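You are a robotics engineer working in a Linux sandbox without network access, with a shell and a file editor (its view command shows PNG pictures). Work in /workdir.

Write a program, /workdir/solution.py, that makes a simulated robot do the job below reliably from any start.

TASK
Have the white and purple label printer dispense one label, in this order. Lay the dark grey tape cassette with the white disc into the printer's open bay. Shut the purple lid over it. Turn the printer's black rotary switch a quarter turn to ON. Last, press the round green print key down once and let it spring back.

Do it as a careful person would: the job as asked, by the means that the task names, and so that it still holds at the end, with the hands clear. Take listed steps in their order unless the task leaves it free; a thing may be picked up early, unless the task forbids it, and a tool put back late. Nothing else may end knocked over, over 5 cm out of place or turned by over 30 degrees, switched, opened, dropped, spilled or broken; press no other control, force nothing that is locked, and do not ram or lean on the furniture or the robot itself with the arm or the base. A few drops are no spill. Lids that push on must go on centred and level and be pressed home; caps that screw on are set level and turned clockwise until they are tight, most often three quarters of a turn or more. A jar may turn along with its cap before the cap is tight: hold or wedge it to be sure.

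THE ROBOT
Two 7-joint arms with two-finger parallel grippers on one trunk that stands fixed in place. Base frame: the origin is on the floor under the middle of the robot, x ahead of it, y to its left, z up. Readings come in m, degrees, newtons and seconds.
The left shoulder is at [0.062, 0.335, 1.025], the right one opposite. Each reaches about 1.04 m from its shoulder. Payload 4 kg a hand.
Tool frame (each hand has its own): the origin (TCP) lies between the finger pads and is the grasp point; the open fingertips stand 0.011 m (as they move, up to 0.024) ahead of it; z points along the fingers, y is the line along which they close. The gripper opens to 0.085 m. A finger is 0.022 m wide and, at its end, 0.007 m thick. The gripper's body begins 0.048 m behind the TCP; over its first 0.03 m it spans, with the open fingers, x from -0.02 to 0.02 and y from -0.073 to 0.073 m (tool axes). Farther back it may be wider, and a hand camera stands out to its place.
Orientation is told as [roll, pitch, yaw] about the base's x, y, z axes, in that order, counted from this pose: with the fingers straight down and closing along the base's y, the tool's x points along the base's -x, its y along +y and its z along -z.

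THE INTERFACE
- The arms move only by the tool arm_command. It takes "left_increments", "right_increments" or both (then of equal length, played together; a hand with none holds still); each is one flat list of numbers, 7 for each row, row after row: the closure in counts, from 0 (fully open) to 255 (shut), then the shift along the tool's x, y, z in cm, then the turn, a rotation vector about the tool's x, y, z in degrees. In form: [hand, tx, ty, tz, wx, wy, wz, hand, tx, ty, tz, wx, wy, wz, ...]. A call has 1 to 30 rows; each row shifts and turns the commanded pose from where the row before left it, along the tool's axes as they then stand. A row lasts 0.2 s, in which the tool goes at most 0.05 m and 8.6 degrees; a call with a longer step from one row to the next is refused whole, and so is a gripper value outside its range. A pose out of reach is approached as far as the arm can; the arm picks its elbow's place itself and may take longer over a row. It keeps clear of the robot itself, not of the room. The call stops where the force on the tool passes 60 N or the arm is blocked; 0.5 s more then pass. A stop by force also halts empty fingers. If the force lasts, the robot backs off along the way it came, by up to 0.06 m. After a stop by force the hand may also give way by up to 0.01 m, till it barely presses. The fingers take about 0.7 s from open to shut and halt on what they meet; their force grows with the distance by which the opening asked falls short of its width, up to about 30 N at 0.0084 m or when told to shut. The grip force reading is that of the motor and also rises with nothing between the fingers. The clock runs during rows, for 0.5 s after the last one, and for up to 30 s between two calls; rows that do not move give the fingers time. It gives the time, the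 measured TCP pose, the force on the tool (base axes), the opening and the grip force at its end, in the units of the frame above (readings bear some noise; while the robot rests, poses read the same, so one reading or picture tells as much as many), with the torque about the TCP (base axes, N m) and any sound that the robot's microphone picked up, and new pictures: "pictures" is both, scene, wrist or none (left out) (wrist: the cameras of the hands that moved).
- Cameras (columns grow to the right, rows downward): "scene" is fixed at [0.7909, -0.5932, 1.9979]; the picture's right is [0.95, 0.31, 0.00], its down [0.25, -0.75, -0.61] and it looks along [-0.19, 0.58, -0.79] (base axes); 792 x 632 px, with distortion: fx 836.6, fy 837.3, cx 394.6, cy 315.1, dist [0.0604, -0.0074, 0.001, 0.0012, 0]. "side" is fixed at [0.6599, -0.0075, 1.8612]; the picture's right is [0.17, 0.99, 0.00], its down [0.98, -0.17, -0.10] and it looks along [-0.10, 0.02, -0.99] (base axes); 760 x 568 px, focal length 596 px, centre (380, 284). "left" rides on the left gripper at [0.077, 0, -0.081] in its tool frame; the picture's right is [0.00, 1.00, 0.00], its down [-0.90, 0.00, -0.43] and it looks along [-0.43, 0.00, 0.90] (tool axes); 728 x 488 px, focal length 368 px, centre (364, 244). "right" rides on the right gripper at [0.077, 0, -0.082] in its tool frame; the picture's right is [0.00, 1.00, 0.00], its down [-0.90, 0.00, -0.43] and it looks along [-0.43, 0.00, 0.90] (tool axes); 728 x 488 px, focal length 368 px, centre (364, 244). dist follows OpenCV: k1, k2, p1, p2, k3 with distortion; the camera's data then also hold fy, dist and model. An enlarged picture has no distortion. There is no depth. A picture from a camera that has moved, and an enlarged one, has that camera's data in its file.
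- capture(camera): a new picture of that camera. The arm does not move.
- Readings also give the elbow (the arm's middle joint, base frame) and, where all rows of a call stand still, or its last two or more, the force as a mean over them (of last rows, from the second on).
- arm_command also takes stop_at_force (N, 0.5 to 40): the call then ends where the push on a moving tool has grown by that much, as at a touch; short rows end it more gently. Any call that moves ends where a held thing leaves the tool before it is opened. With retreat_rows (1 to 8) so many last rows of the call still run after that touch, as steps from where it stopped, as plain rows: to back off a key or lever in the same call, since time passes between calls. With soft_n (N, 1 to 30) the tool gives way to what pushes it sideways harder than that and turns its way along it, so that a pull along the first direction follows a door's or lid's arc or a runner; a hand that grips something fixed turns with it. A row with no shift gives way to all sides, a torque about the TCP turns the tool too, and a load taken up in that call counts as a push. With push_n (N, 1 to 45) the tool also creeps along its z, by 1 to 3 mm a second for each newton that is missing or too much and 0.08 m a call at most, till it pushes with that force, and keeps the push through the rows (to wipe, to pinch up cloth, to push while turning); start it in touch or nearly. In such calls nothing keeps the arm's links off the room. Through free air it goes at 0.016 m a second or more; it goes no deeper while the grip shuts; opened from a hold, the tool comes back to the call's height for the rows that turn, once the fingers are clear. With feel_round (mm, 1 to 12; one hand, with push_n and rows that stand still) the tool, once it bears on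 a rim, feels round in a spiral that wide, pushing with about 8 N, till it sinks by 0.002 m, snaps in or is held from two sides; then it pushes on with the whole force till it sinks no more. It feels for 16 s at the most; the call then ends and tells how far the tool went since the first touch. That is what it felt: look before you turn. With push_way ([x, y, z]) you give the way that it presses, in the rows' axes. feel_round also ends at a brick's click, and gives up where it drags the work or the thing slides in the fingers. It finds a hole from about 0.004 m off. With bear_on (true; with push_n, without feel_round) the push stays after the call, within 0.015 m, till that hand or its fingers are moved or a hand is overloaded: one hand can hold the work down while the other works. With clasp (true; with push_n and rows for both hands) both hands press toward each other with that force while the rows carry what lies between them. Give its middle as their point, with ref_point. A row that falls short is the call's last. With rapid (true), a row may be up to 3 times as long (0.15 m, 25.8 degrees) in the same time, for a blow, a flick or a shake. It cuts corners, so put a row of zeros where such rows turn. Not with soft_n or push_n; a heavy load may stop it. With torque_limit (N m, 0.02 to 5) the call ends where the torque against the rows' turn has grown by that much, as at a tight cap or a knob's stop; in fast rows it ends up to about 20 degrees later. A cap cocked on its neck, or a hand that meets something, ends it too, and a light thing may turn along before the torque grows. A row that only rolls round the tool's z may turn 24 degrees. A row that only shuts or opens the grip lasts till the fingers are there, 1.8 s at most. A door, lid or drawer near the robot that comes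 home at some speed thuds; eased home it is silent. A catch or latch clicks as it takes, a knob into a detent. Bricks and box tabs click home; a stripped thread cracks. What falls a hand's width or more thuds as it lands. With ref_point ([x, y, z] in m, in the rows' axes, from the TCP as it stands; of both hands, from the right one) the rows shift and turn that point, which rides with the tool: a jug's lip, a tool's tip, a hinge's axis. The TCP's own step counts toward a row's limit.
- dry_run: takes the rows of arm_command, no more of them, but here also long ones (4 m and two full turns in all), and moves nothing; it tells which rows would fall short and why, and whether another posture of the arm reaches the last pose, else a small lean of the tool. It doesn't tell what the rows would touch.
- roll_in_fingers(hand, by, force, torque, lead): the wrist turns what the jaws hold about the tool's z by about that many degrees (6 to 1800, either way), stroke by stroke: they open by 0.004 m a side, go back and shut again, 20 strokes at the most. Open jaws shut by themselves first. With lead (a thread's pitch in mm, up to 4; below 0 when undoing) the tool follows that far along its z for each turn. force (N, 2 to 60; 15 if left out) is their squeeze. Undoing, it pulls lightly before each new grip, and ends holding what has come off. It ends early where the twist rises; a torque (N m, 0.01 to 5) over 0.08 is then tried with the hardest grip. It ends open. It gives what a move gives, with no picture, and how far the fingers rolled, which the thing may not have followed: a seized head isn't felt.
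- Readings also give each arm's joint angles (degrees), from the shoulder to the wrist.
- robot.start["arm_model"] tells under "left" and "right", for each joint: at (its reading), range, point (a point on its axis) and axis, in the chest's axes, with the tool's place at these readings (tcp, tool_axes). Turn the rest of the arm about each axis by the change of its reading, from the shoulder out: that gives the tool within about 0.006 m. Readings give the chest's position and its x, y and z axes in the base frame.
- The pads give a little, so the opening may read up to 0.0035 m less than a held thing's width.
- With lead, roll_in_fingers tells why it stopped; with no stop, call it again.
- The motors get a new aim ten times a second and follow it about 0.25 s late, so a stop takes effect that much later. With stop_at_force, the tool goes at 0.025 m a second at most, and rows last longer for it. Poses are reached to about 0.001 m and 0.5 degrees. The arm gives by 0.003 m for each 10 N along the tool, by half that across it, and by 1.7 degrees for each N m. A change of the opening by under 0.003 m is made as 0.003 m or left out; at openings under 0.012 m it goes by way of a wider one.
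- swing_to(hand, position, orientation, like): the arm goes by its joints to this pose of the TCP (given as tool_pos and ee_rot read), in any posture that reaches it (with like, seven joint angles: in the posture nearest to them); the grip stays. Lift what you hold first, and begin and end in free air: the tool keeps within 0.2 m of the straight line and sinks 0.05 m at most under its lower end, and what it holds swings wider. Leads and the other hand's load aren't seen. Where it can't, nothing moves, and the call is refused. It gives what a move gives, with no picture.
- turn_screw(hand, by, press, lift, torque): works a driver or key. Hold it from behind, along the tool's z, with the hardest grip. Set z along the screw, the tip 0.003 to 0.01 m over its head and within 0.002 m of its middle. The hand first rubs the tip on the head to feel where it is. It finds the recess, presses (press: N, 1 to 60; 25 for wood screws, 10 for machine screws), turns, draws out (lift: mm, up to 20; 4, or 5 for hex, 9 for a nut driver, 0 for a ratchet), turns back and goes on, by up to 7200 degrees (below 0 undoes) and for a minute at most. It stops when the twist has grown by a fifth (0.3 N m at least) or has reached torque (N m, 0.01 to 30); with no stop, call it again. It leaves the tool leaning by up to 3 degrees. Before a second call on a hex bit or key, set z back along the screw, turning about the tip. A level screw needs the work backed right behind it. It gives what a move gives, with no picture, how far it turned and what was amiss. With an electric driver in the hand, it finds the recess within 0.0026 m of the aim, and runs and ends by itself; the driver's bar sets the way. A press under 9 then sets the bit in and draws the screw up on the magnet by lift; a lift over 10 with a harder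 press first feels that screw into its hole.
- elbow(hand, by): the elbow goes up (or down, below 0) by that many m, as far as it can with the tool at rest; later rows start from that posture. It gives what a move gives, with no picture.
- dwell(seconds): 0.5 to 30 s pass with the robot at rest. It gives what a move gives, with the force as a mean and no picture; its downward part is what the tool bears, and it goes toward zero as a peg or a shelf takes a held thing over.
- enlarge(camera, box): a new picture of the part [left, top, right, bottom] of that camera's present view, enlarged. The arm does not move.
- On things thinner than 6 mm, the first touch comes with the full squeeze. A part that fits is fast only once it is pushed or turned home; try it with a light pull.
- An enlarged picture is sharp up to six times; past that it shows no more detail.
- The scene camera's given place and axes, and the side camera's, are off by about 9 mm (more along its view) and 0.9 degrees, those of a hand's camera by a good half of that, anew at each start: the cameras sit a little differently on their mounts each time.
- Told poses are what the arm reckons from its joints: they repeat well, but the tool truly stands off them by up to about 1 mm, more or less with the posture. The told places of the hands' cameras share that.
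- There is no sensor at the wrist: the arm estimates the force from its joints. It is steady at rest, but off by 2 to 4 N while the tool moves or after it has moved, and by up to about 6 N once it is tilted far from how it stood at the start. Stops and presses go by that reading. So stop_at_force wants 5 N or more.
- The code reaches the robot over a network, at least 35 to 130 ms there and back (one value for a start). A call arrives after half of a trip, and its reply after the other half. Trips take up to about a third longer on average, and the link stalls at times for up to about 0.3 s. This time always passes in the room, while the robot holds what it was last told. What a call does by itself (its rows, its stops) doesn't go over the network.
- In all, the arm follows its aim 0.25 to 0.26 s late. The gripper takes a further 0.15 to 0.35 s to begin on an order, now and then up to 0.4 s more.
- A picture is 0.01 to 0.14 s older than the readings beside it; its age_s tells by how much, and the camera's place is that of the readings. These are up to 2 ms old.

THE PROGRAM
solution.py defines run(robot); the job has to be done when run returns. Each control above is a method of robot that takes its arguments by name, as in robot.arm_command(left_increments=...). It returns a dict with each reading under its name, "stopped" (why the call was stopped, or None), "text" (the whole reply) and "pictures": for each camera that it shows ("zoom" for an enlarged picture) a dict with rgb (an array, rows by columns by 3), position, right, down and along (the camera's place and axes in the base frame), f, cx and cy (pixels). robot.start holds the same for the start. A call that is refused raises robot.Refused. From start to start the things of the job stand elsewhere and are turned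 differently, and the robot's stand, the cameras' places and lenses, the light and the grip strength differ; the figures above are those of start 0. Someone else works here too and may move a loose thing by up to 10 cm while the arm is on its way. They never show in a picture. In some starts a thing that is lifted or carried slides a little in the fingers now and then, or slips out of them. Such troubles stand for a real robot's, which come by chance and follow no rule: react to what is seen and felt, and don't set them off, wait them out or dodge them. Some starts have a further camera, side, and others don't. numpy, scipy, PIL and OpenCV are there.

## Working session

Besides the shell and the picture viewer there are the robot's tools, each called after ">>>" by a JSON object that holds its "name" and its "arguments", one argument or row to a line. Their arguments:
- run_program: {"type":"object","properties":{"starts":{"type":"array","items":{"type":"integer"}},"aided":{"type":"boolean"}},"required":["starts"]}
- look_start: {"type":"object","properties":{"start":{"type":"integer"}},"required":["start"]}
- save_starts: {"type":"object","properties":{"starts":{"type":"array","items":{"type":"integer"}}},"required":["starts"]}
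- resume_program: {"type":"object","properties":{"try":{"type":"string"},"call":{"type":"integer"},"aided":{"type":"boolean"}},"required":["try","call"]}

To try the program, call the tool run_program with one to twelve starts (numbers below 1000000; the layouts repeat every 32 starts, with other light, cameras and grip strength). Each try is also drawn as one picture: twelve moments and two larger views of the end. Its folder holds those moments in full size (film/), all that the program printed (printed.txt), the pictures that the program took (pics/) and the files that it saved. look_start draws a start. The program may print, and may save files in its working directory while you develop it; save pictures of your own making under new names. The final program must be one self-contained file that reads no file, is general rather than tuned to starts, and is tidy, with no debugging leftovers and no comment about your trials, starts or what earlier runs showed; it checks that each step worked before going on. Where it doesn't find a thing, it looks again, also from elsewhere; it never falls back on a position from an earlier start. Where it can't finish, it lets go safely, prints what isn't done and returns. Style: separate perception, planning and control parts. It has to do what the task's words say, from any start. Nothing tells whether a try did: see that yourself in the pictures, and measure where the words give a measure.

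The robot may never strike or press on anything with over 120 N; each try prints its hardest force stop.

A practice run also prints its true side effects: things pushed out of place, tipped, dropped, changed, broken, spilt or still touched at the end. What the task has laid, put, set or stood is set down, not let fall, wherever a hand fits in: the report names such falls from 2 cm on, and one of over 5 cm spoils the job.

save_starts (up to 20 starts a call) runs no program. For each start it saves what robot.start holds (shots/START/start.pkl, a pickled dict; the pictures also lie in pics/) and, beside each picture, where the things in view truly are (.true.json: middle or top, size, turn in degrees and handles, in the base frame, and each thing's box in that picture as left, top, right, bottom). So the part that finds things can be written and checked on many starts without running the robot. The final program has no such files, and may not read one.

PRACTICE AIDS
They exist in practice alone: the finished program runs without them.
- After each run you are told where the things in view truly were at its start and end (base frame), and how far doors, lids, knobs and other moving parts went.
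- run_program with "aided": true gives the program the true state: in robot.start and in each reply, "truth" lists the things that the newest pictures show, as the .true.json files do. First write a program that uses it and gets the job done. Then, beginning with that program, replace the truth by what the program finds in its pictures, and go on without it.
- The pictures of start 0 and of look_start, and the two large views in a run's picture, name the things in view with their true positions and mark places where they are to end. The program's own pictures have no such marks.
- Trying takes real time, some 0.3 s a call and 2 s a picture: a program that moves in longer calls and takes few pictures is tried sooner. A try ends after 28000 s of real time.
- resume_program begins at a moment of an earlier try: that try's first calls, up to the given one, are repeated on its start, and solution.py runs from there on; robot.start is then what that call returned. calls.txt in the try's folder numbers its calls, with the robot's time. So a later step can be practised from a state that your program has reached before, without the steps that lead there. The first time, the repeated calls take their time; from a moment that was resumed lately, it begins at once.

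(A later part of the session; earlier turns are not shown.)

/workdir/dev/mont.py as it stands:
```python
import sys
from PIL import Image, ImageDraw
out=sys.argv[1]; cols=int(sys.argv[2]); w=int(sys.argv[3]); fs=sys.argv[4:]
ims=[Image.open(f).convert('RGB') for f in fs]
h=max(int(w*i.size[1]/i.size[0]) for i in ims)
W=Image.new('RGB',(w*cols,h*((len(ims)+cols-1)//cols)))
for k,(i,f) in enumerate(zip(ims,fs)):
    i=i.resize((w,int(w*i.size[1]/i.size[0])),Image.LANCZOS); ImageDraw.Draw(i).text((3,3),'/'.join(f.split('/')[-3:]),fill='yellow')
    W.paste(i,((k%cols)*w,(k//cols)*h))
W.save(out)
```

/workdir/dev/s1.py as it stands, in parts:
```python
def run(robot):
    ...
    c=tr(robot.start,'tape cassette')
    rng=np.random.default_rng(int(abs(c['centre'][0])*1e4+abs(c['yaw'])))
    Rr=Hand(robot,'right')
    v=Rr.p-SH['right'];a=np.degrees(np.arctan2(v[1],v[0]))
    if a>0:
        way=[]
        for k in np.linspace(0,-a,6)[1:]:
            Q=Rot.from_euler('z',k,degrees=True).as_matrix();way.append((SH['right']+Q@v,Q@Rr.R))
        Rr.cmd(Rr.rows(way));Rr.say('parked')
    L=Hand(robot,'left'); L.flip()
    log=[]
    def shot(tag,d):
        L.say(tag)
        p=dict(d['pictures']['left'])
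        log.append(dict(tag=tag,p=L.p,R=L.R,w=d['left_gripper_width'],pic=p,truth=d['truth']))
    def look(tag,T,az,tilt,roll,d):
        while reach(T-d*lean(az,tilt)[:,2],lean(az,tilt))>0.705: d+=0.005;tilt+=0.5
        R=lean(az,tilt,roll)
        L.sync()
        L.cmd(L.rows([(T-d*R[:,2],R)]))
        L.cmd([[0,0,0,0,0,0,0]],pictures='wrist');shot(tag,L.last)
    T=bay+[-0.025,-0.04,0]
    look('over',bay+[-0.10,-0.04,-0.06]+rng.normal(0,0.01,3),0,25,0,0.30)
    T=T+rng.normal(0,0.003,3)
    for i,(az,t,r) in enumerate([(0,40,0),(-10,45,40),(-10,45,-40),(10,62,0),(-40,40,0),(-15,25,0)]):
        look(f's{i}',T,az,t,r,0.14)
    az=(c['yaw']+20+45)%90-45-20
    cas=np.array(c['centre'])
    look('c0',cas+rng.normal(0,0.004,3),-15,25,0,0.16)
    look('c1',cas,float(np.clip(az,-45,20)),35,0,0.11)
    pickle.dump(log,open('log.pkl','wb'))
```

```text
truly, parts that move: label printer lid turns from 0 (shut) to 110 (open) degrees: 110 at the start, 110 to 110 on the way, 110 at the end; label printer switch turns from 0 (shut) to 90 (open) degrees: 0 at the start, 0 to 0 on the way, 0 at the end; label printer print key slides from 0 (shut) to 5 (open) mm: -0 at the start, -0 to -0 on the way, -0 at the end; ceiling light switch turns from -7 (shut) to 7 (open) degrees: 7 at the start, 7 to 7 on the way, 7 at the end; hot-air stand nozzle slides from 0 (shut) to 100 (open) mm: 0 at the start, 0 to 0 on the way, 0 at the end; electric bench wire drawer slides from 0 (shut) to 351 (open) mm: 0 at the start, 0 to 0 on the way, 0 at the end; crimps drawer slides from 0 (shut) to 100 (open) mm: 0 at the start, 0 to 0 on the way, 0 at the end; sleeves drawer slides from 0 (shut) to 100 (open) mm: -0 at the start, -0 to -0 on the way, -0 at the end
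parked t 2.6 p [0.4279, -0.3302, 1.2175] rot [0.2, -0.1, -36.0] F [0.3, 2.5, -0.6] T [-0.52, -0.01, 0.02] w 0.0851 gf 0.0 q [7.6, 8.6, 10.2, 65.5, -1.8, 105.8, 146.0] el [0.124, -0.327, 1.4411] stop None []
over t 9.5 p [0.662, 0.0161, 1.1345] rot [-0.1, 24.9, 179.9] F [-0.2, -1.2, -0.7] T [0.02, -0.07, 0.38] w 0.0851 gf 0.0 q [34.4, 37.8, 2.3, 41.6, 12.1, 79.6, -32.7] el [0.2759, 0.1889, 1.3569] stop None []
s0 t 11.7 p [0.7662, 0.0229, 1.0444] rot [-0.1, 40.1, -180.0] F [1.7, -0.7, -1.2] T [0.16, 0.13, 0.24] w 0.0851 gf 0.0 q [34.7, 42.3, 7.8, 57.9, 19.5, 46.3, -39.8] el [0.296, 0.1729, 1.3359] stop None []
s1 t 14.4 p [0.7597, 0.0407, 1.0363] rot [-32.9, 32.6, 119.9] F [1.7, -1.8, -0.3] T [-0.1, 0.31, 0.25] w 0.0851 gf 0.0 q [24.9, 36.7, -4.3, 73.4, 31.0, 29.7, 1.3] el [0.2901, 0.229, 1.3629] stop None []
s2 t 18.1 p [0.76, 0.0408, 1.036] rot [32.9, 32.5, -140.1] F [1.0, -1.1, -0.4] T [-0.17, 0.05, 0.36] w 0.0851 gf 0.0 q [35.2, 36.7, 14.7, 73.9, 6.3, 26.8, -61.4] el [0.2699, 0.1891, 1.3609] stop None []
s3 t 20.8 p [0.7346, 0.0015, 1.0032] rot [-0.2, 62.0, -170.1] F [2.5, -2.2, -1.5] T [-0.04, -0.05, 0.43] w 0.0851 gf 0.1 q [69.7, 52.8, 52.3, 81.2, 27.5, 20.3, -80.0] el [0.1849, 0.0161, 1.275] stop None []
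s4 t 24.2 p [0.7883, 0.0808, 1.0441] rot [0.0, 39.9, 140.1] F [-0.2, 0.3, 0.6] T [-0.14, -0.08, 0.12] w 0.0851 gf 0.0 q [-7.4, 49.3, -48.1, 57.8, 27.2, 46.0, 11.3] el [0.372, 0.3777, 1.3031] stop None []
s5 t 26.4 p [0.7685, 0.0474, 1.0979] rot [0.0, 29.5, 164.8] F [0.3, -0.7, -0.3] T [0.06, 0.14, 0.36] w 0.0851 gf 0.1 q [14.8, 48.2, -30.7, 34.7, 31.4, 72.3, -17.3] el [0.3629, 0.2561, 1.3079] stop None []
c0 t 30.1 p [0.6554, 0.1337, 1.0358] rot [0.1, 25.3, 165.0] F [1.2, -0.4, -1.0] T [-0.01, 0.02, 0.2] w 0.0851 gf 0.1 q [-1.7, 31.4, -35.2, 77.3, 27.6, 53.0, -22.6] el [0.2759, 0.343, 1.3861] stop None []
c1 t 31.9 p [0.6562, 0.1274, 0.9775] rot [-0.2, 34.7, 166.2] F [1.4, -1.5, 0.6] T [0.07, 0.19, 0.22] w 0.0851 gf 0.1 q [-0.1, 30.4, -31.2, 94.9, 44.5, 29.9, -42.8] el [0.2702, 0.3361, 1.3891] stop None []

start 3: the program ran to its end; ended at 37 s after 20 calls; force stops 0; side effects: none; picture: runs/010_start3/film.png
truly, at the start (base frame, m): tape cassette middle [0.576, 0.101, 0.888], turned -174.0 degrees; label printer cassette bay top [0.83, 0.06, 0.92], turned -90.0 degrees; label printer lid middle [0.887, 0.06, 0.984], turned to 110.0 degrees (shut 0.0, open 110.0); label printer switch middle [0.83, -0.025, 0.953], turned to 0.0 degrees (shut 0.0, open 90.0); label printer print key middle [0.755, -0.03, 0.921], slid to -0.0 (shut 0.0, open 0.005); ceiling light switch middle [0.48, 0.467, 1.2], turned to 7.0 degrees (shut -7.0, open 7.0); painted finger plate middle [0.57, -0.12, 0.884], turned 0.0 degrees; spliced lead middle [0.57, -0.2, 0.885], turned 5.0 degrees; hot-air stand nozzle middle [0.702, -0.38, 1.153], slid to 0.0 (shut 0.0, open 0.1)
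truly, at the end (base frame, m): tape cassette middle [0.576, 0.101, 0.888], turned -174.0 degrees; label printer cassette bay top [0.83, 0.06, 0.92], turned -90.0 degrees; label printer lid middle [0.887, 0.06, 0.984], turned to 110.0 degrees (shut 0.0, open 110.0); label printer switch middle [0.83, -0.025, 0.953], turned to 0.0 degrees (shut 0.0, open 90.0); label printer print key middle [0.755, -0.03, 0.921], slid to -0.0 (shut 0.0, open 0.005); painted finger plate middle [0.57, -0.12, 0.884], turned 0.0 degrees; hot-air stand nozzle middle [0.702, -0.38, 1.153], slid to 0.0 (shut 0.0, open 0.1); label printer middle [0.8, 0.043, 0.91], turned -90.0 degrees; spliced lead middle [0.57, -0.2, 0.885], turned 5.0 degrees; electric bench wire drawer middle [0.688, -0.04, 0.738], slid to 0.0 (shut 0.0, open 0.351); twelve volt bulb middle [0.6, -0.55, 0.906], turned -90.0 degrees; six volt bulb middle [0.6, -0.6, 0.903], turned -90.0 degrees; ceiling light switch middle [0.48, 0.467, 1.2], turned to 7.0 degrees (shut -7.0, open 7.0); hot-air stand dial middle [0.777, -0.416, 0.928], turned to 0.0 degrees (shut 0.0, open 120.0)
truly, parts that move: label printer lid turns from 0 (shut) to 110 (open) degrees: 110 at the start, 110 to 110 on the way, 110 at the end; label printer switch turns from 0 (shut) to 90 (open) degrees: 0 at the start, 0 to 0 on the way, 0 at the end; label printer print key slides from 0 (shut) to 5 (open) mm: -0 at the start, -0 to -0 on the way, -0 at the end; ceiling light switch turns from -7 (shut) to 7 (open) degrees: 7 at the start, 7 to 7 on the way, 7 at the end; hot-air stand nozzle slides from 0 (shut) to 100 (open) mm: 0 at the start, 0 to 0 on the way, 0 at the end; hot-air stand dial turns from 0 (shut) to 120 (open) degrees: 0 at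 the start, 0 to 0 on the way, 0 at the end; electric bench wire drawer slides from 0 (shut) to 351 (open) mm: 0 at the start, 0 to 0 on the way, 0 at the end; relays drawer slides from 0 (shut) to 100 (open) mm: -0 at the start, -0 to -0 on the way, -0 at the end
parked t 2.6 p [0.4265, -0.3307, 1.19] rot [0.0, 0.2, -35.8] F [-0.4, 1.0, -1.4] T [-0.01, 0.12, 0.09] w 0.0851 gf 0.1 q [11.3, 7.7, 14.4, 71.8, -2.1, 100.8, 146.8] el [0.1181, -0.324, 1.4421] stop None []
over t 11.2 p [0.6071, 0.0214, 1.1511] rot [-0.1, 25.0, 179.5] F [1.5, -1.3, 1.3] T [-0.01, 0.2, 0.02] w 0.0851 gf 0.1 q [38.2, 29.2, 3.9, 53.6, 12.4, 76.7, -35.4] el [0.225, 0.207, 1.392] stop None []
s0 t 13.5 p [0.7178, 0.0189, 1.0472] rot [-0.1, 40.0, -179.7] F [1.8, -0.3, 2.6] T [0.05, 0.43, -0.1] w 0.0851 gf 0.0 q [39.4, 36.6, 10.1, 68.1, 21.7, 43.4, -45.0] el [0.2581, 0.175, 1.3621] stop None []
s1 t 16.5 p [0.7109, 0.0358, 1.0389] rot [-32.6, 32.9, 120.0] F [0.8, -2.3, 1.6] T [0.18, 0.26, 0.02] w 0.0851 gf 0.1 q [29.2, 31.2, -1.5, 82.7, 34.0, 27.0, -5.3] el [0.253, 0.228, 1.3851] stop None []
s2 t 20.4 p [0.7116, 0.0353, 1.0393] rot [32.7, 32.9, -140.4] F [1.3, -2.2, 3.2] T [0.32, 0.28, 0.23] w 0.0851 gf 0.0 q [41.6, 31.6, 18.5, 83.0, 9.8, 24.0, -66.7] el [0.2301, 0.1869, 1.3819] stop None []
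s3 t 23.2 p [0.6862, -0.0026, 1.0053] rot [0.3, 62.2, -169.4] F [-0.6, -0.1, 1.9] T [-0.19, 0.11, -0.33] w 0.0851 gf 0.0 q [77.4, 51.0, 56.1, 88.5, 30.7, 19.8, -85.9] el [0.1401, 0.0091, 1.285] stop None []
s4 t 28.2 p [0.7398, 0.0758, 1.0469] rot [0.0, 39.6, 139.9] F [2.1, -0.8, 0.6] T [0.13, 0.12, -0.1] w 0.0851 gf 0.1 q [-9.2, 42.5, -46.2, 69.4, 23.9, 40.4, 8.9] el [0.336, 0.3821, 1.3378] stop None []
s5 t 30.9 p [0.7516, 0.0337, 1.0669] rot [-0.2, 25.3, 164.9] F [0.2, -0.8, -1.4] T [0.05, -0.05, 0.09] w 0.0851 gf 0.0 q [17.4, 49.6, -27.1, 35.0, 28.4, 74.1, -18.2] el [0.3661, 0.2409, 1.2999] stop None []
c0 t 34.0 p [0.509, 0.1225, 1.0311] rot [0.1, 25.0, 165.1] F [0.0, -1.9, 1.2] T [0.17, 0.03, 0.0] w 0.0851 gf 0.1 q [1.4, 13.4, -32.7, 102.0, 20.5, 44.1, -28.9] el [0.1541, 0.334, 1.4349] stop None []
c1 t 36.7 p [0.5133, 0.0936, 0.9785] rot [0.3, 35.0, -174.0] F [1.1, -4.1, 1.2] T [0.51, 0.07, 0.25] w 0.0851 gf 0.1 q [40.7, 17.7, -2.1, 110.3, 47.1, 36.5, -83.4] el [0.161, 0.2508, 1.4261] stop None []

start 4: the program ran to its end; ended at 34 s after 20 calls; force stops 0; side effects: none; picture: runs/010_start4/film.png
truly, at the start (base frame, m): tape cassette middle [0.649, 0.02, 0.888], turned 155.0 degrees; label printer cassette bay top [0.83, 0.06, 0.92], turned -90.0 degrees; label printer lid middle [0.887, 0.06, 0.984], turned to 110.0 degrees (shut 0.0, open 110.0); label printer switch middle [0.83, -0.025, 0.953], turned to 0.0 degrees (shut 0.0, open 90.0); label printer print key middle [0.755, -0.03, 0.921], slid to -0.0 (shut 0.0, open 0.005); ceiling light switch middle [0.48, 0.467, 1.2], turned to 7.0 degrees (shut -7.0, open 7.0); painted finger plate middle [0.57, -0.12, 0.884], turned 0.0 degrees; spliced lead middle [0.57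, -0.2, 0.885], turned 5.0 degrees; hot-air stand nozzle middle [0.702, -0.38, 1.153], slid to 0.0 (shut 0.0, open 0.1)
truly, at the end (base frame, m): tape cassette middle [0.649, 0.02, 0.888], turned 155.0 degrees; label printer cassette bay top [0.83, 0.06, 0.92], turned -90.0 degrees; label printer lid middle [0.887, 0.06, 0.984], turned to 110.0 degrees (shut 0.0, open 110.0); label printer switch middle [0.83, -0.025, 0.953], turned to 0.0 degrees (shut 0.0, open 90.0); label printer print key middle [0.755, -0.03, 0.921], slid to -0.0 (shut 0.0, open 0.005); painted finger plate middle [0.57, -0.12, 0.884], turned 0.0 degrees; label printer middle [0.8, 0.043, 0.91], turned -90.0 degrees; spliced lead middle [0.57, -0.2, 0.885], turned 5.0 degrees; electric bench wire drawer middle [0.688, -0.04, 0.738], slid to 0.0 (shut 0.0, open 0.351); hot-air stand nozzle middle [0.702, -0.38, 1.153], slid to 0.0 (shut 0.0, open 0.1); twelve volt bulb middle [0.6, -0.55, 0.906], turned -90.0 degrees; electric bench tape drawer middle [0.688, -0.04, 0.58], slid to 0.0 (shut 0.0, open 0.351); six volt bulb middle [0.6, -0.6, 0.903], turned -90.0 degrees; label printer cord middle [1.017, -0.051, 0.907]
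truly, parts that move: label printer lid turns from 0 (shut) to 110 (open) degrees: 110 at the start, 110 to 110 on the way, 110 at the end; label printer switch turns from 0 (shut) to 90 (open) degrees: 0 at the start, 0 to 0 on the way, 0 at the end; label printer print key slides from 0 (shut) to 5 (open) mm: -0 at the start, -0 to -0 on the way, -0 at the end; ceiling light switch turns from -7 (shut) to 7 (open) degrees: 7 at the start, 7 to 7 on the way, 7 at the end; hot-air stand nozzle slides from 0 (shut) to 100 (open) mm: 0 at the start, 0 to 0 on the way, 0 at the end; electric bench wire drawer slides from 0 (shut) to 351 (open) mm: 0 at the start, 0 to 0 on the way, 0 at the end; switches drawer slides from 0 (shut) to 100 (open) mm: 0 at the start, 0 to 0 on the way, 0 at the end; electric bench tape drawer slides from 0 (shut) to 351 (open) mm: 0 at the start, 0 to 0 on the way, 0 at the end
parked t 2.8 p [0.4063, -0.3306, 1.1902] rot [0.0, -0.2, -33.6] F [0.6, 1.1, -2.1] T [-0.25, 0.17, 0.0] w 0.0853 gf 0.1 q [12.6, 4.7, 14.6, 75.3, -1.1, 100.0, 148.2] el [0.0962, -0.3279, 1.444] stop None []
over t 9.5 p [0.596, 0.0289, 1.1364] rot [-0.2, 25.3, 179.7] F [1.2, 1.3, 0.8] T [0.03, 0.21, -0.07] w 0.0853 gf 0.1 q [51.5, 27.7, 27.7, 61.0, -0.6, 71.6, -28.7] el [0.188, 0.1791, 1.3959] stop None []
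s0 t 11.9 p [0.722, 0.0175, 1.0434] rot [0.1, 39.5, -179.6] F [-0.8, 3.9, 0.2] T [-0.17, 0.14, -0.4] w 0.0853 gf 0.0 q [48.7, 39.0, 29.4, 67.5, 1.7, 42.2, -32.1] el [0.2409, 0.1329, 1.35] stop None []
s1 t 14.9 p [0.7153, 0.0332, 1.0356] rot [-33.0, 33.2, 119.8] F [1.0, 3.7, 1.2] T [-0.02, 0.29, -0.39] w 0.0853 gf 0.1 q [39.2, 32.0, 14.6, 82.8, 15.4, 23.4, 8.5] el [0.2371, 0.1922, 1.3811] stop None []
s2 t 18.8 p [0.7157, 0.0335, 1.0361] rot [32.2, 32.7, -140.4] F [-0.7, 2.2, 2.1] T [-0.04, 0.33, -0.25] w 0.0853 gf 0.1 q [50.2, 34.4, 33.5, 82.1, -11.9, 25.0, -50.0] el [0.219, 0.149, 1.3701] stop None []
s3 t 21.5 p [0.6901, -0.005, 1.0016] rot [0.7, 62.1, -169.4] F [-0.4, 6.3, 0.3] T [-0.04, 0.07, -0.93] w 0.0853 gf 0.1 q [80.4, 56.0, 65.4, 88.3, 3.3, 17.1, -63.1] el [0.128, -0.0158, 1.255] stop None []
s4 t 26.4 p [0.7447, 0.0737, 1.044] rot [-0.5, 40.0, 139.8] F [-0.2, 2.0, -1.4] T [-0.1, 0.25, -0.28] w 0.0853 gf 0.0 q [-0.6, 38.4, -27.3, 69.7, 2.7, 37.5, 22.6] el [0.3191, 0.339, 1.356] stop None []
s5 t 28.9 p [0.7557, 0.0321, 1.0635] rot [0.0, 24.8, 164.9] F [0.9, 0.8, 0.1] T [0.11, 0.24, -0.13] w 0.0853 gf 0.1 q [22.9, 49.2, -6.9, 33.0, 10.3, 73.6, -12.0] el [0.3551, 0.212, 1.3] stop None []
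c0 t 31.6 p [0.5927, 0.0407, 1.0346] rot [0.1, 25.0, 165.0] F [0.4, 2.9, 0.7] T [-0.15, 0.14, -0.25] w 0.0853 gf 0.0 q [28.0, 25.4, -6.1, 81.5, 13.2, 50.0, -24.4] el [0.2209, 0.2499, 1.4048] stop None []
c1 t 33.7 p [0.592, 0.0468, 0.9778] rot [0.2, 34.9, 155.3] F [-0.1, 3.3, 1.8] T [-0.1, 0.25, -0.32] w 0.0853 gf 0.0 q [23.5, 23.9, -7.8, 101.1, 16.2, 21.1, -18.2] el [0.2179, 0.2682, 1.41] stop None []

start 5: the program ran to its end; ended at 34 s after 20 calls; force stops 0; side effects: none; picture: runs/010_start5/film.png
truly, at the start (base frame, m): tape cassette middle [0.811, -0.074, 0.888], turned -52.0 degrees; label printer cassette bay top [0.88, 0.11, 0.92], turned -90.0 degrees; label printer lid middle [0.937, 0.11, 0.984], turned to 110.0 degrees (shut 0.0, open 110.0); label printer switch middle [0.88, 0.025, 0.953], turned to 0.0 degrees (shut 0.0, open 90.0); label printer print key middle [0.805, 0.02, 0.921], slid to -0.0 (shut 0.0, open 0.005); spliced lead middle [0.62, -0.15, 0.885], turned 5.0 degrees; painted finger plate middle [0.62, -0.07, 0.884], turned 0.0 degrees; ceiling light switch middle [0.53, 0.517, 1.2], turned to 7.0 degrees (shut -7.0, open 7.0); hot-air stand nozzle middle [0.752, -0.33, 1.153], slid to 0.0 (shut 0.0, open 0.1)
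truly, at the end (base frame, m): tape cassette middle [0.811, -0.074, 0.888], turned -52.0 degrees; label printer cassette bay top [0.88, 0.11, 0.92], turned -90.0 degrees; label printer lid middle [0.937, 0.11, 0.984], turned to 110.0 degrees (shut 0.0, open 110.0); label printer switch middle [0.88, 0.025, 0.953], turned to 0.0 degrees (shut 0.0, open 90.0); label printer print key middle [0.805, 0.02, 0.921], slid to -0.0 (shut 0.0, open 0.005); label printer middle [0.85, 0.093, 0.91], turned -90.0 degrees; painted finger plate middle [0.62, -0.07, 0.884], turned 0.0 degrees; spliced lead middle [0.62, -0.15, 0.885], turned 5.0 degrees; electric bench wire drawer middle [0.738, 0.01, 0.738], slid to 0.0 (shut 0.0, open 0.351); label printer cord middle [1.067, -0.001, 0.907]; hot-air stand nozzle middle [0.752, -0.33, 1.153], slid to 0.0 (shut 0.0, open 0.1); hot-air stand middle [0.833, -0.33, 1.045], turned -90.0 degrees; hot-air stand dial middle [0.827, -0.366, 0.928], turned to 0.0 degrees (shut 0.0, open 120.0); twelve volt bulb middle [0.65, -0.5, 0.906], turned -90.0 degrees; electric bench tape drawer middle [0.738, 0.01, 0.58], slid to 0.0 (shut 0.0, open 0.351); switches drawer middle [1.076, -0.074, 1.257], slid to 0.0 (shut 0.0, open 0.1)
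truly, parts that move: label printer lid turns from 0 (shut) to 110 (open) degrees: 110 at the start, 110 to 110 on the way, 110 at the end; label printer switch turns from 0 (shut) to 90 (open) degrees: 0 at the start, 0 to 0 on the way, 0 at the end; label printer print key slides from 0 (shut) to 5 (open) mm: -0 at the start, -0 to -0 on the way, -0 at the end; ceiling light switch turns from -7 (shut) to 7 (open) degrees: 7 at the start, 7 to 7 on the way, 7 at the end; hot-air stand nozzle slides from 0 (shut) to 100 (open) mm: 0 at the start, 0 to 0 on the way, 0 at the end; electric bench wire drawer slides from 0 (shut) to 351 (open) mm: 0 at the start, 0 to 0 on the way, 0 at the end; relays drawer slides from 0 (shut) to 100 (open) mm: -0 at the start, -0 to -0 on the way, -0 at the end; crimps drawer slides from 0 (shut) to 100 (open) mm: 0 at the start, 0 to 0 on the way, 0 at the end
parked t 2.7 p [0.4192, -0.3299, 1.1906] rot [-0.1, 0.0, -35.1] F [0.1, 1.6, -1.4] T [-0.2, 0.06, 0.11] w 0.0852 gf 0.1 q [11.9, 6.6, 14.3, 73.0, -1.6, 100.6, 146.9] el [0.1098, -0.3249, 1.443] stop None []
over t 9.7 p [0.6557, 0.0673, 1.1504] rot [0.0, 25.3, 179.7] F [-0.4, -0.3, 1.3] T [-0.04, -0.03, -0.16] w 0.0852 gf 0.0 q [35.9, 31.9, 14.7, 49.8, 2.7, 76.1, -24.8] el [0.244, 0.203, 1.3809] stop None []
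s0 t 12.2 p [0.7668, 0.0693, 1.047] rot [-0.1, 39.9, 179.9] F [2.8, 1.7, 0.4] T [-0.34, 0.26, -0.3] w 0.0852 gf 0.0 q [35.9, 39.3, 18.0, 64.1, 7.3, 41.6, -29.4] el [0.2802, 0.177, 1.3491] stop None []
s1 t 15.1 p [0.7592, 0.086, 1.0389] rot [-32.7, 32.6, 120.2] F [2.0, 1.7, 1.8] T [-0.39, 0.28, -0.28] w 0.0852 gf 0.1 q [24.4, 33.8, 2.3, 77.9, 18.9, 25.5, 13.1] el [0.276, 0.2381, 1.3741] stop None []
s2 t 19.0 p [0.7593, 0.0861, 1.0383] rot [32.7, 32.8, -140.4] F [1.5, 1.7, 0.3] T [-0.46, 0.12, -0.2] w 0.0852 gf 0.0 q [35.0, 34.4, 21.0, 78.7, -7.9, 24.2, -46.2] el [0.2599, 0.1971, 1.3712] stop None []
s3 t 21.8 p [0.735, 0.0475, 1.0055] rot [0.3, 61.8, -169.4] F [3.1, -0.4, 1.5] T [-0.3, 0.25, -0.04] w 0.0852 gf 0.0 q [71.3, 53.0, 60.5, 88.2, 8.4, 12.4, -62.2] el [0.177, 0.011, 1.274] stop None []
s4 t 26.5 p [0.7875, 0.1271, 1.0465] rot [-0.3, 40.2, 139.7] F [0.8, 1.9, -0.4] T [-0.44, -0.17, -0.22] w 0.0852 gf 0.0 q [-8.4, 44.6, -35.4, 60.7, 8.0, 43.7, 25.8] el [0.3489, 0.379, 1.3271] stop None []
s5 t 28.9 p [0.784, 0.089, 1.0865] rot [0.2, 27.7, 165.0] F [0.3, 0.1, -0.6] T [-0.3, -0.09, -0.19] w 0.0852 gf 0.1 q [14.8, 48.1, -15.5, 33.1, 15.5, 72.1, -8.6] el [0.363, 0.2561, 1.307] stop None []
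c0 t 31.3 p [0.7308, -0.0528, 1.0431] rot [-0.1, 26.6, 164.9] F [-0.2, 0.8, 0.5] T [-0.25, -0.14, -0.18] w 0.0852 gf 0.2 q [29.7, 51.4, -11.3, 33.4, 18.6, 70.9, -22.0] el [0.3481, 0.172, 1.288] stop None []
c1 t 33.8 p [0.7668, -0.0285, 0.9784] rot [-0.1, 35.1, 135.2] F [0.9, 1.0, 0.7] T [-0.2, 0.02, -0.17] w 0.0852 gf 0.0 q [10.9, 52.2, -28.7, 52.5, 13.7, 45.5, 15.5] el [0.3859, 0.273, 1.285] stop None []

start 6: the program ran to its end; ended at 34 s after 20 calls; force stops 0; side effects: none; picture: runs/010_start6/film.png
truly, at the start (base frame, m): tape cassette middle [0.51, 0.056, 0.888], turned 24.0 degrees; label printer cassette bay top [0.83, 0.06, 0.92], turned -90.0 degrees; label printer lid middle [0.887, 0.06, 0.984], turned to 110.0 degrees (shut 0.0, open 110.0); label printer switch middle [0.83, -0.025, 0.953], turned to 0.0 degrees (shut 0.0, open 90.0); label printer print key middle [0.755, -0.03, 0.921], slid to -0.0 (shut 0.0, open 0.005); ceiling light switch middle [0.48, 0.467, 1.2], turned to 7.0 degrees (shut -7.0, open 7.0); painted finger plate middle [0.57, -0.12, 0.884], turned 0.0 degrees; spliced lead middle [0.57, -0.2, 0.885], turned 5.0 degrees; hot-air stand nozzle middle [0.702, -0.38, 1.153], slid to 0.0 (shut 0.0, open 0.1)
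truly, at the end (base frame, m): tape cassette middle [0.51, 0.056, 0.888], turned 24.0 degrees; label printer cassette bay top [0.83, 0.06, 0.92], turned -90.0 degrees; label printer lid middle [0.887, 0.06, 0.984], turned to 110.0 degrees (shut 0.0, open 110.0); label printer switch middle [0.83, -0.025, 0.953], turned to 0.0 degrees (shut 0.0, open 90.0); label printer print key middle [0.755, -0.03, 0.921], slid to -0.0 (shut 0.0, open 0.005); painted finger plate middle [0.57, -0.12, 0.884], turned 0.0 degrees; hot-air stand nozzle middle [0.702, -0.38, 1.153], slid to 0.0 (shut 0.0, open 0.1); spliced lead middle [0.57, -0.2, 0.885], turned 5.0 degrees; electric bench wire drawer middle [0.688, -0.04, 0.738], slid to 0.0 (shut 0.0, open 0.351); label printer middle [0.8, 0.043, 0.91], turned -90.0 degrees; twelve volt bulb middle [0.6, -0.55, 0.906], turned -90.0 degrees; six volt bulb middle [0.6, -0.6, 0.903], turned -90.0 degrees; hot-air stand dial middle [0.777, -0.416, 0.928], turned to 0.0 degrees (shut 0.0, open 120.0)
truly, parts that move: label printer lid turns from 0 (shut) to 110 (open) degrees: 110 at the start, 110 to 110 on the way, 110 at the end; label printer switch turns from 0 (shut) to 90 (open) degrees: 0 at the start, 0 to 0 on the way, 0 at the end; label printer print key slides from 0 (shut) to 5 (open) mm: -0 at the start, -0 to -0 on the way, -0 at the end; ceiling light switch turns from -7 (shut) to 7 (open) degrees: 7 at the start, 7 to 7 on the way, 7 at the end; hot-air stand nozzle slides from 0 (shut) to 100 (open) mm: 0 at the start, 0 to 0 on the way, 0 at the end; hot-air stand dial turns from 0 (shut) to 120 (open) degrees: 0 at the start, 0 to 0 on the way, 0 at the end; crimps drawer slides from 0 (shut) to 100 (open) mm: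 0 at the start, 0 to 0 on the way, 0 at the end; electric bench wire drawer slides from 0 (shut) to 351 (open) mm: 0 at the start, 0 to 0 on the way, 0 at the end
parked t 2.8 p [0.4377, -0.3303, 1.1894] rot [0.1, 0.0, -36.6] F [-1.2, 4.4, -1.0] T [-0.6, -0.13, 0.0] w 0.0851 gf 0.1 q [10.6, 9.2, 13.9, 70.2, -2.3, 100.8, 146.1] el [0.1279, -0.3231, 1.44] stop None []
over t 9.8 p [0.6122, 0.0129, 1.1585] rot [0.1, 25.1, 180.0] F [-0.4, 0.9, 0.6] T [0.03, 0.12, -0.06] w 0.0851 gf 0.0 q [35.3, 31.1, -3.4, 49.1, 17.1, 79.9, -37.9] el [0.2401, 0.209, 1.3849] stop None []
s0 t 12.1 p [0.713, 0.0224, 1.0453] rot [0.0, 40.1, 179.9] F [-1.0, 1.4, 0.3] T [-0.05, -0.04, -0.13] w 0.0851 gf 0.0 q [35.9, 35.6, 3.7, 70.0, 27.9, 43.2, -48.7] el [0.262, 0.1901, 1.367] stop None []
s1 t 15.0 p [0.7049, 0.0397, 1.0375] rot [-32.9, 32.7, 120.0] F [-0.7, 0.2, -0.4] T [0.04, -0.17, -0.03] w 0.0851 gf 0.1 q [26.5, 30.6, -6.1, 84.2, 40.4, 27.7, -10.5] el [0.2539, 0.2399, 1.3871] stop None []
s2 t 18.9 p [0.7062, 0.0393, 1.0361] rot [32.8, 32.8, -140.2] F [-1.5, 1.2, 0.8] T [-0.04, 0.02, -0.15] w 0.0851 gf 0.1 q [38.9, 30.7, 13.9, 84.7, 17.2, 23.3, -72.9] el [0.2319, 0.199, 1.3861] stop None []
s3 t 21.7 p [0.681, 0.001, 1.0037] rot [0.5, 61.8, -169.5] F [0.9, -0.9, 0.1] T [0.11, 0.1, 0.14] w 0.0851 gf 0.2 q [76.1, 48.6, 52.0, 90.1, 41.1, 20.6, -94.2] el [0.1439, 0.0218, 1.2991] stop None []
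s4 t 25.4 p [0.7334, 0.0804, 1.0454] rot [-0.4, 39.8, 139.6] F [-0.2, 0.8, 0.7] T [0.1, 0.08, -0.01] w 0.0851 gf 0.1 q [-13.5, 44.7, -55.4, 71.6, 34.8, 41.4, 2.1] el [0.342, 0.4059, 1.3279] stop None []
s5 t 28.0 p [0.7456, 0.0382, 1.0649] rot [0.2, 24.9, 165.3] F [-1.5, 1.3, 1.2] T [-0.14, -0.06, -0.13] w 0.0851 gf 0.1 q [14.0, 49.9, -37.2, 37.5, 36.7, 74.8, -21.7] el [0.3712, 0.259, 1.2992] stop None []
c0 t 31.2 p [0.4506, 0.0752, 1.0327] rot [0.2, 24.9, 165.3] F [-0.6, 0.8, 0.4] T [0.01, -0.05, 0.03] w 0.0851 gf 0.0 q [2.7, 11.8, -43.8, 105.0, 27.7, 47.2, -45.2] el [0.1421, 0.333, 1.438] stop None []
c1 t 33.8 p [0.4503, 0.0343, 0.9786] rot [-0.4, 35.4, -160.6] F [-0.1, 0.1, -0.1] T [-0.05, 0.07, 0.11] w 0.0851 gf 0.1 q [46.3, 24.1, -16.2, 101.8, 49.8, 60.0, -108.4] el [0.181, 0.2111, 1.4101] stop None []

start 7: the program ran to its end; ended at 31 s after 20 calls; force stops 0; side effects: none; picture: runs/010_start7/film.png
truly, at the start (base frame, m): tape cassette middle [0.568, -0.074, 0.888], turned 39.0 degrees; label printer cassette bay top [0.83, 0.01, 0.92], turned -90.0 degrees; label printer lid middle [0.887, 0.01, 0.984], turned to 110.0 degrees (shut 0.0, open 110.0); label printer switch middle [0.83, -0.075, 0.953], turned to 0.0 degrees (shut 0.0, open 90.0); label printer print key middle [0.755, -0.08, 0.921], slid to -0.0 (shut 0.0, open 0.005); ceiling light switch middle [0.48, 0.417, 1.2], turned to 7.0 degrees (shut -7.0, open 7.0); painted finger plate middle [0.57, -0.17, 0.884], turned 0.0 degrees; spliced lead middle [0.57, -0.25, 0.885], turned 5.0 degrees
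truly, at the end (base frame, m): tape cassette middle [0.568, -0.074, 0.888], turned 39.0 degrees; label printer cassette bay top [0.83, 0.01, 0.92], turned -90.0 degrees; label printer lid middle [0.887, 0.01, 0.984], turned to 110.0 degrees (shut 0.0, open 110.0); label printer switch middle [0.83, -0.075, 0.953], turned to 0.0 degrees (shut 0.0, open 90.0); label printer print key middle [0.755, -0.08, 0.921], slid to -0.0 (shut 0.0, open 0.005); painted finger plate middle [0.57, -0.17, 0.884], turned 0.0 degrees; spliced lead middle [0.57, -0.25, 0.885], turned 5.0 degrees; label printer middle [0.8, -0.007, 0.91], turned -90.0 degrees; electric bench wire drawer middle [0.688, -0.09, 0.738], slid to 0.0 (shut 0.0, open 0.351); hot-air stand nozzle middle [0.702, -0.43, 1.153], slid to 0.0 (shut 0.0, open 0.1); electric bench tape drawer middle [0.688, -0.09, 0.58], slid to 0.0 (shut 0.0, open 0.351); twelve volt bulb middle [0.6, -0.6, 0.906], turned -90.0 degrees
truly, parts that move: label printer lid turns from 0 (shut) to 110 (open) degrees: 110 at the start, 110 to 110 on the way, 110 at the end; label printer switch turns from 0 (shut) to 90 (open) degrees: 0 at the start, 0 to 0 on the way, 0 at the end; label printer print key slides from 0 (shut) to 5 (open) mm: -0 at the start, -0 to -0 on the way, -0 at the end; ceiling light switch turns from -7 (shut) to 7 (open) degrees: 7 at the start, 7 to 7 on the way, 7 at the end; hot-air stand nozzle slides from 0 (shut) to 100 (open) mm: 0 at the start, 0 to 0 on the way, 0 at the end; electric bench wire drawer slides from 0 (shut) to 351 (open) mm: 0 at the start, 0 to 0 on the way, 0 at the end; relays drawer slides from 0 (shut) to 100 (open) mm: -0 at the start, -0 to -0 on the way, -0 at the end; crimps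 drawer slides from 0 (shut) to 100 (open) mm: 0 at the start, 0 to 0 on the way, 0 at the end
parked t 1.6 p [0.3769, -0.3306, 1.1897] rot [0.2, 0.3, -30.0] F [-1.8, 0.2, 0.8] T [-0.17, -0.19, 0.19] w 0.0853 gf 0.0 q [16.1, 0.6, 17.1, 79.5, -0.5, 100.0, 150.9] el [0.068, -0.334, 1.446] stop None []
over t 8.4 p [0.6042, -0.0417, 1.1498] rot [0.0, 25.1, 179.8] F [1.0, 2.3, 0.4] T [-0.34, 0.18, -0.08] w 0.0853 gf 0.0 q [53.2, 37.1, 30.2, 42.7, -4.8, 82.2, -31.8] el [0.219, 0.1291, 1.359] stop None []
s0 t 10.9 p [0.7206, -0.0292, 1.0443] rot [-0.1, 39.9, 179.9] F [0.7, 1.9, 1.3] T [-0.33, 0.35, -0.09] w 0.0853 gf 0.1 q [52.7, 43.1, 32.8, 60.7, -0.6, 46.4, -34.0] el [0.241, 0.1031, 1.329] stop None []
s1 t 13.6 p [0.7132, -0.0131, 1.036] rot [-32.9, 32.7, 120.2] F [2.1, 2.9, 1.7] T [-0.32, 0.42, -0.17] w 0.0853 gf 0.0 q [46.0, 35.5, 19.4, 77.0, 13.0, 27.8, 6.5] el [0.2351, 0.1569, 1.3661] stop None []
s2 t 17.4 p [0.713, -0.0131, 1.0362] rot [32.5, 32.7, -140.2] F [1.4, 3.3, 1.7] T [-0.41, 0.39, -0.22] w 0.0853 gf 0.1 q [56.4, 38.5, 39.3, 77.3, -15.3, 28.4, -52.3] el [0.2121, 0.1131, 1.352] stop None []
s3 t 19.9 p [0.6898, -0.0515, 1.0031] rot [0.5, 62.0, -169.8] F [2.7, 5.2, 1.5] T [-0.41, 0.44, -0.42] w 0.0853 gf 0.2 q [80.9, 59.0, 65.5, 80.2, 0.6, 24.2, -63.1] el [0.127, -0.0282, 1.236] stop None []
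s4 t 23.4 p [0.7409, 0.028, 1.0444] rot [-0.1, 39.9, 140.2] F [2.3, 1.5, 1.9] T [-0.08, 0.53, -0.16] w 0.0853 gf 0.1 q [7.0, 38.9, -22.2, 67.2, 1.9, 37.8, 18.9] el [0.3209, 0.304, 1.3538] stop None []
s5 t 25.6 p [0.7375, -0.0105, 1.0836] rot [0.0, 27.5, 164.8] F [2.2, 3.4, 0.7] T [-0.45, 0.42, -0.19] w 0.0853 gf 0.1 q [28.4, 47.2, -2.8, 34.3, 9.1, 72.0, -15.4] el [0.334, 0.188, 1.3111] stop None []
c0 t 28.4 p [0.5, -0.0574, 1.0358] rot [-0.1, 25.3, 164.9] F [3.1, 2.4, 0.6] T [-0.28, 0.43, -0.12] w 0.0853 gf 0.1 q [48.5, 24.0, 0.1, 83.3, 17.2, 52.4, -41.4] el [0.1782, 0.205, 1.4091] stop None []
c1 t 30.8 p [0.5228, -0.0293, 0.9775] rot [0.1, 35.0, 135.0] F [2.1, 1.1, 2.0] T [-0.03, 0.47, -0.05] w 0.0853 gf 0.0 q [19.6, 23.4, -20.4, 103.7, 8.0, 19.6, 2.4] el [0.2171, 0.2801, 1.4119] stop None []

start 8: the program ran to its end; ended at 33 s after 20 calls; force stops 0; side effects: none; picture: runs/010_start8/film.png
truly, at the start (base frame, m): tape cassette middle [0.643, 0.113, 0.888], turned -100.0 degrees; label printer cassette bay top [0.83, 0.06, 0.92], turned -90.0 degrees; label printer lid middle [0.887, 0.06, 0.984], turned to 110.0 degrees (shut 0.0, open 110.0); label printer switch middle [0.83, -0.025, 0.953], turned to 0.0 degrees (shut 0.0, open 90.0); label printer print key middle [0.755, -0.03, 0.921], slid to -0.0 (shut 0.0, open 0.005); ceiling light switch middle [0.48, 0.467, 1.2], turned to 7.0 degrees (shut -7.0, open 7.0); painted finger plate middle [0.57, -0.12, 0.884], turned 0.0 degrees; spliced lead middle [0.57, -0.2, 0.885], turned 5.0 degrees; hot-air stand nozzle middle [0.702, -0.38, 1.153], slid to 0.0 (shut 0.0, open 0.1)
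truly, at the end (base frame, m): tape cassette middle [0.643, 0.113, 0.888], turned -100.0 degrees; label printer cassette bay top [0.83, 0.06, 0.92], turned -90.0 degrees; label printer lid middle [0.887, 0.06, 0.984], turned to 110.0 degrees (shut 0.0, open 110.0); label printer switch middle [0.83, -0.025, 0.953], turned to 0.0 degrees (shut 0.0, open 90.0); label printer print key middle [0.755, -0.03, 0.921], slid to -0.0 (shut 0.0, open 0.005); label printer middle [0.8, 0.043, 0.91], turned -90.0 degrees; painted finger plate middle [0.57, -0.12, 0.884], turned 0.0 degrees; hot-air stand nozzle middle [0.702, -0.38, 1.153], slid to 0.0 (shut 0.0, open 0.1); electric bench wire drawer middle [0.688, -0.04, 0.738], slid to 0.0 (shut 0.0, open 0.351); spliced lead middle [0.57, -0.2, 0.885], turned 5.0 degrees; twelve volt bulb middle [0.6, -0.55, 0.906], turned -90.0 degrees; ceiling light switch middle [0.48, 0.467, 1.2], turned to 7.0 degrees (shut -7.0, open 7.0); six volt bulb middle [0.6, -0.6, 0.903], turned -90.0 degrees; electric bench tape drawer middle [0.688, -0.04, 0.58], slid to 0.0 (shut 0.0, open 0.351)
truly, parts that move: label printer lid turns from 0 (shut) to 110 (open) degrees: 110 at the start, 110 to 110 on the way, 110 at the end; label printer switch turns from 0 (shut) to 90 (open) degrees: 0 at the start, 0 to 0 on the way, 0 at the end; label printer print key slides from 0 (shut) to 5 (open) mm: -0 at the start, -0 to -0 on the way, -0 at the end; ceiling light switch turns from -7 (shut) to 7 (open) degrees: 7 at the start, 7 to 7 on the way, 7 at the end; hot-air stand nozzle slides from 0 (shut) to 100 (open) mm: 0 at the start, 0 to 0 on the way, 0 at the end; electric bench wire drawer slides from 0 (shut) to 351 (open) mm: 0 at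 the start, 0 to 0 on the way, 0 at the end; crimps drawer slides from 0 (shut) to 100 (open) mm: 0 at the start, 0 to 0 on the way, 0 at the end; relays drawer slides from 0 (shut) to 100 (open) mm: -0 at the start, -0 to -0 on the way, -0 at the end
parked t 2.6 p [0.4096, -0.3302, 1.19] rot [-0.1, 0.2, -33.8] F [0.7, -1.8, 0.3] T [0.06, 0.19, 0.05] w 0.0851 gf 0.0 q [12.4, 5.4, 14.6, 74.5, -1.4, 100.4, 148.1] el [0.101, -0.327, 1.444] stop None []
over t 9.3 p [0.5977, 0.0206, 1.1414] rot [-0.2, 25.1, 179.9] F [-1.8, -2.2, 0.1] T [0.38, -0.29, 0.07] w 0.0851 gf 0.0 q [45.7, 28.1, 16.5, 57.9, 5.9, 73.7, -33.0] el [0.2029, 0.1912, 1.395] stop None []
s0 t 11.5 p [0.7172, 0.0244, 1.0472] rot [0.0, 40.0, 179.6] F [-1.0, -1.2, -0.8] T [0.19, -0.33, 0.06] w 0.0851 gf 0.0 q [44.2, 36.4, 20.2, 69.7, 11.5, 41.0, -37.4] el [0.2438, 0.159, 1.3619] stop None []
s1 t 14.2 p [0.7089, 0.0412, 1.0398] rot [-32.7, 32.9, 120.4] F [-0.4, -1.5, -0.9] T [0.2, -0.17, 0.17] w 0.0851 gf 0.0 q [34.7, 30.5, 7.5, 83.8, 24.6, 25.0, 1.5] el [0.239, 0.2129, 1.387] stop None []
s2 t 18.0 p [0.7089, 0.0411, 1.0394] rot [32.7, 33.0, -140.1] F [-1.8, -1.7, -0.9] T [0.17, -0.41, 0.22] w 0.0851 gf 0.1 q [46.6, 31.8, 26.9, 84.5, -1.3, 22.9, -57.7] el [0.219, 0.1709, 1.3809] stop None []
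s3 t 20.5 p [0.6847, 0.0026, 1.0058] rot [0.1, 61.7, -169.9] F [-0.3, -1.0, -1.2] T [0.1, -0.29, 0.11] w 0.0851 gf 0.0 q [79.5, 52.7, 61.7, 89.7, 15.9, 17.3, -72.7] el [0.1302, -0.0009, 1.2751] stop None []
s4 t 25.3 p [0.7378, 0.0828, 1.048] rot [0.0, 39.9, 139.8] F [-0.7, -2.5, -0.6] T [0.33, -0.19, 0.17] w 0.0851 gf 0.0 q [-5.8, 39.0, -35.6, 70.7, 10.0, 38.3, 18.5] el [0.3199, 0.3631, 1.3541] stop None []
s5 t 27.7 p [0.749, 0.0392, 1.0672] rot [-0.1, 25.0, 165.1] F [-1.0, -2.0, -1.0] T [0.26, -0.29, 0.05] w 0.0851 gf 0.1 q [20.1, 47.6, -14.7, 36.5, 17.2, 72.5, -14.6] el [0.3531, 0.2291, 1.31] stop None []
c0 t 31.7 p [0.5784, 0.133, 1.0252] rot [-0.1, 25.0, 165.0] F [-0.9, -1.5, -1.0] T [0.23, -0.2, -0.01] w 0.0851 gf 0.1 q [10.4, 19.6, -16.6, 93.0, 14.1, 44.2, -18.0] el [0.1982, 0.3101, 1.422] stop None []
c1 t 33.5 p [0.5814, 0.1238, 0.9784] rot [0.2, 35.1, 170.0] F [-1.2, -0.6, -0.2] T [0.02, -0.18, 0.1] w 0.0851 gf 0.0 q [23.8, 19.3, -3.5, 108.1, 30.2, 21.4, -42.0] el [0.1888, 0.279, 1.422] stop None []

start 9: the program ran to its end; ended at 31 s after 20 calls; force stops 0; side effects: none; picture: runs/010_start9/film.png
truly, at the start (base frame, m): tape cassette middle [0.512, 0.091, 0.888], turned -119.0 degrees; label printer cassette bay top [0.83, 0.01, 0.92], turned -90.0 degrees; label printer lid middle [0.887, 0.01, 0.984], turned to 110.0 degrees (shut 0.0, open 110.0); label printer switch middle [0.83, -0.075, 0.953], turned to 0.0 degrees (shut 0.0, open 90.0); label printer print key middle [0.755, -0.08, 0.921], slid to -0.0 (shut 0.0, open 0.005); ceiling light switch middle [0.48, 0.417, 1.2], turned to 7.0 degrees (shut -7.0, open 7.0); painted finger plate middle [0.57, -0.17, 0.884], turned 0.0 degrees; spliced lead middle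 [0.57, -0.25, 0.885], turned 5.0 degrees
truly, at the end (base frame, m): tape cassette middle [0.512, 0.091, 0.888], turned -119.0 degrees; label printer cassette bay top [0.83, 0.01, 0.92], turned -90.0 degrees; label printer lid middle [0.887, 0.01, 0.984], turned to 110.0 degrees (shut 0.0, open 110.0); label printer switch middle [0.83, -0.075, 0.953], turned to 0.0 degrees (shut 0.0, open 90.0); label printer print key middle [0.755, -0.08, 0.921], slid to -0.0 (shut 0.0, open 0.005); hot-air stand nozzle middle [0.702, -0.43, 1.153], slid to 0.0 (shut 0.0, open 0.1); painted finger plate middle [0.57, -0.17, 0.884], turned 0.0 degrees; spliced lead middle [0.57, -0.25, 0.885], turned 5.0 degrees; ceiling light switch middle [0.48, 0.417, 1.2], turned to 7.0 degrees (shut -7.0, open 7.0); label printer middle [0.8, -0.007, 0.91], turned -90.0 degrees; electric bench wire drawer middle [0.688, -0.09, 0.738], slid to 0.0 (shut 0.0, open 0.351); twelve volt bulb middle [0.6, -0.6, 0.906], turned -90.0 degrees
truly, parts that move: label printer lid turns from 0 (shut) to 110 (open) degrees: 110 at the start, 110 to 110 on the way, 110 at the end; label printer switch turns from 0 (shut) to 90 (open) degrees: 0 at the start, 0 to 0 on the way, 0 at the end; label printer print key slides from 0 (shut) to 5 (open) mm: -0 at the start, -0 to -0 on the way, -0 at the end; ceiling light switch turns from -7 (shut) to 7 (open) degrees: 7 at the start, 7 to 7 on the way, 7 at the end; hot-air stand nozzle slides from 0 (shut) to 100 (open) mm: 0 at the start, 0 to 0 on the way, 0 at the end; electric bench wire drawer slides from 0 (shut) to 351 (open) mm: 0 at the start, 0 to 0 on the way, 0 at the end; sleeves drawer slides from 0 (shut) to 100 (open) mm: -0 at the start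, -0 to -0 on the way, -0 at the end; diodes drawer slides from 0 (shut) to 100 (open) mm: 0 at the start, 0 to 0 on the way, 0 at the end
parked t 2.6 p [0.4108, -0.3302, 1.1896] rot [0.0, 0.0, -33.7] F [-0.1, -0.7, 0.7] T [0.11, 0.14, 0.25] w 0.0851 gf 0.0 q [9.6, 5.4, 11.3, 74.4, -1.0, 100.3, 147.7] el [0.1012, -0.329, 1.4438] stop None []
over t 9.2 p [0.5902, -0.0177, 1.1595] rot [-0.2, 24.9, 179.7] F [0.5, 1.0, 0.4] T [-0.06, 0.2, -0.05] w 0.0851 gf 0.0 q [58.1, 33.9, 40.4, 48.9, -10.1, 80.9, -27.4] el [0.192, 0.132, 1.3718] stop None []
s0 t 11.6 p [0.7172, -0.025, 1.0472] rot [0.0, 40.0, -179.9] F [-0.1, 0.6, 0.1] T [-0.12, 0.16, -0.12] w 0.0851 gf 0.0 q [56.8, 44.0, 42.4, 62.2, -10.4, 46.4, -28.0] el [0.227, 0.0871, 1.3248] stop None []
s1 t 14.3 p [0.7098, -0.008, 1.0391] rot [-32.9, 32.9, 120.0] F [-0.5, 2.1, 0.6] T [-0.15, 0.17, -0.17] w 0.0851 gf 0.1 q [50.0, 35.3, 26.9, 78.5, 2.8, 26.7, 14.6] el [0.2219, 0.146, 1.3661] stop None []
s2 t 18.0 p [0.7104, -0.0084, 1.0382] rot [32.3, 32.5, -140.2] F [-1.1, 2.9, 0.5] T [-0.21, 0.11, -0.29] w 0.0851 gf 0.1 q [59.2, 39.1, 45.1, 78.1, -23.3, 29.5, -46.1] el [0.2038, 0.1032, 1.348] stop None []
s3 t 20.5 p [0.6854, -0.0463, 1.0059] rot [0.5, 62.4, -169.7] F [-0.8, 1.7, 0.9] T [-0.07, 0.22, -0.3] w 0.0851 gf 0.1 q [82.8, 60.5, 69.8, 82.0, -7.9, 23.4, -56.4] el [0.1162, -0.035, 1.2269] stop None []
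s4 t 23.6 p [0.7387, 0.0323, 1.0467] rot [0.1, 39.8, 139.9] F [-1.2, 1.9, -0.6] T [-0.17, -0.04, -0.1] w 0.0851 gf 0.1 q [8.9, 37.7, -17.0, 67.6, -5.1, 38.4, 24.1] el [0.314, 0.296, 1.359] stop None []
s5 t 25.9 p [0.7377, -0.0062, 1.0823] rot [-0.4, 27.1, 164.9] F [-0.7, 1.6, 0.4] T [-0.11, 0.12, -0.1] w 0.0851 gf 0.1 q [30.0, 47.0, 3.4, 34.4, 4.0, 72.2, -13.5] el [0.33, 0.181, 1.3111] stop None []
c0 t 29.2 p [0.4386, 0.1091, 1.0297] rot [0.2, 24.8, 165.0] F [-0.4, 1.5, -0.9] T [-0.16, -0.04, -0.14] w 0.0851 gf 0.0 q [38.2, 4.0, 2.4, 111.1, 12.2, 42.0, -28.2] el [0.087, 0.3161, 1.4442] stop None []
c1 t 31.3 p [0.4574, 0.1219, 0.978] rot [0.1, 35.2, 151.4] F [-1.6, 2.4, -0.5] T [-0.26, -0.06, -0.13] w 0.0851 gf 0.0 q [26.0, 5.3, -0.7, 127.3, -5.3, 12.2, 6.8] el [0.0971, 0.318, 1.4439] stop None []
```

```bash
cd /workdir && sed -i "s/        L.say(tag)$/        pass/; s/;Rr.say('parked')//; s/(-40,40,0)/(-28,40,0)/" dev/s1.py && cat dev/lib.py dev/common.py dev/s1.py > solution.py && python3 dev/mont.py v/m2.png 4 480 $(for s in 0 2 4 5 6 7 8 9; do ls runs/010_start$s/pics/*_left.png | sed -n '3p;10p'; done)
```

```text
(no output)
```

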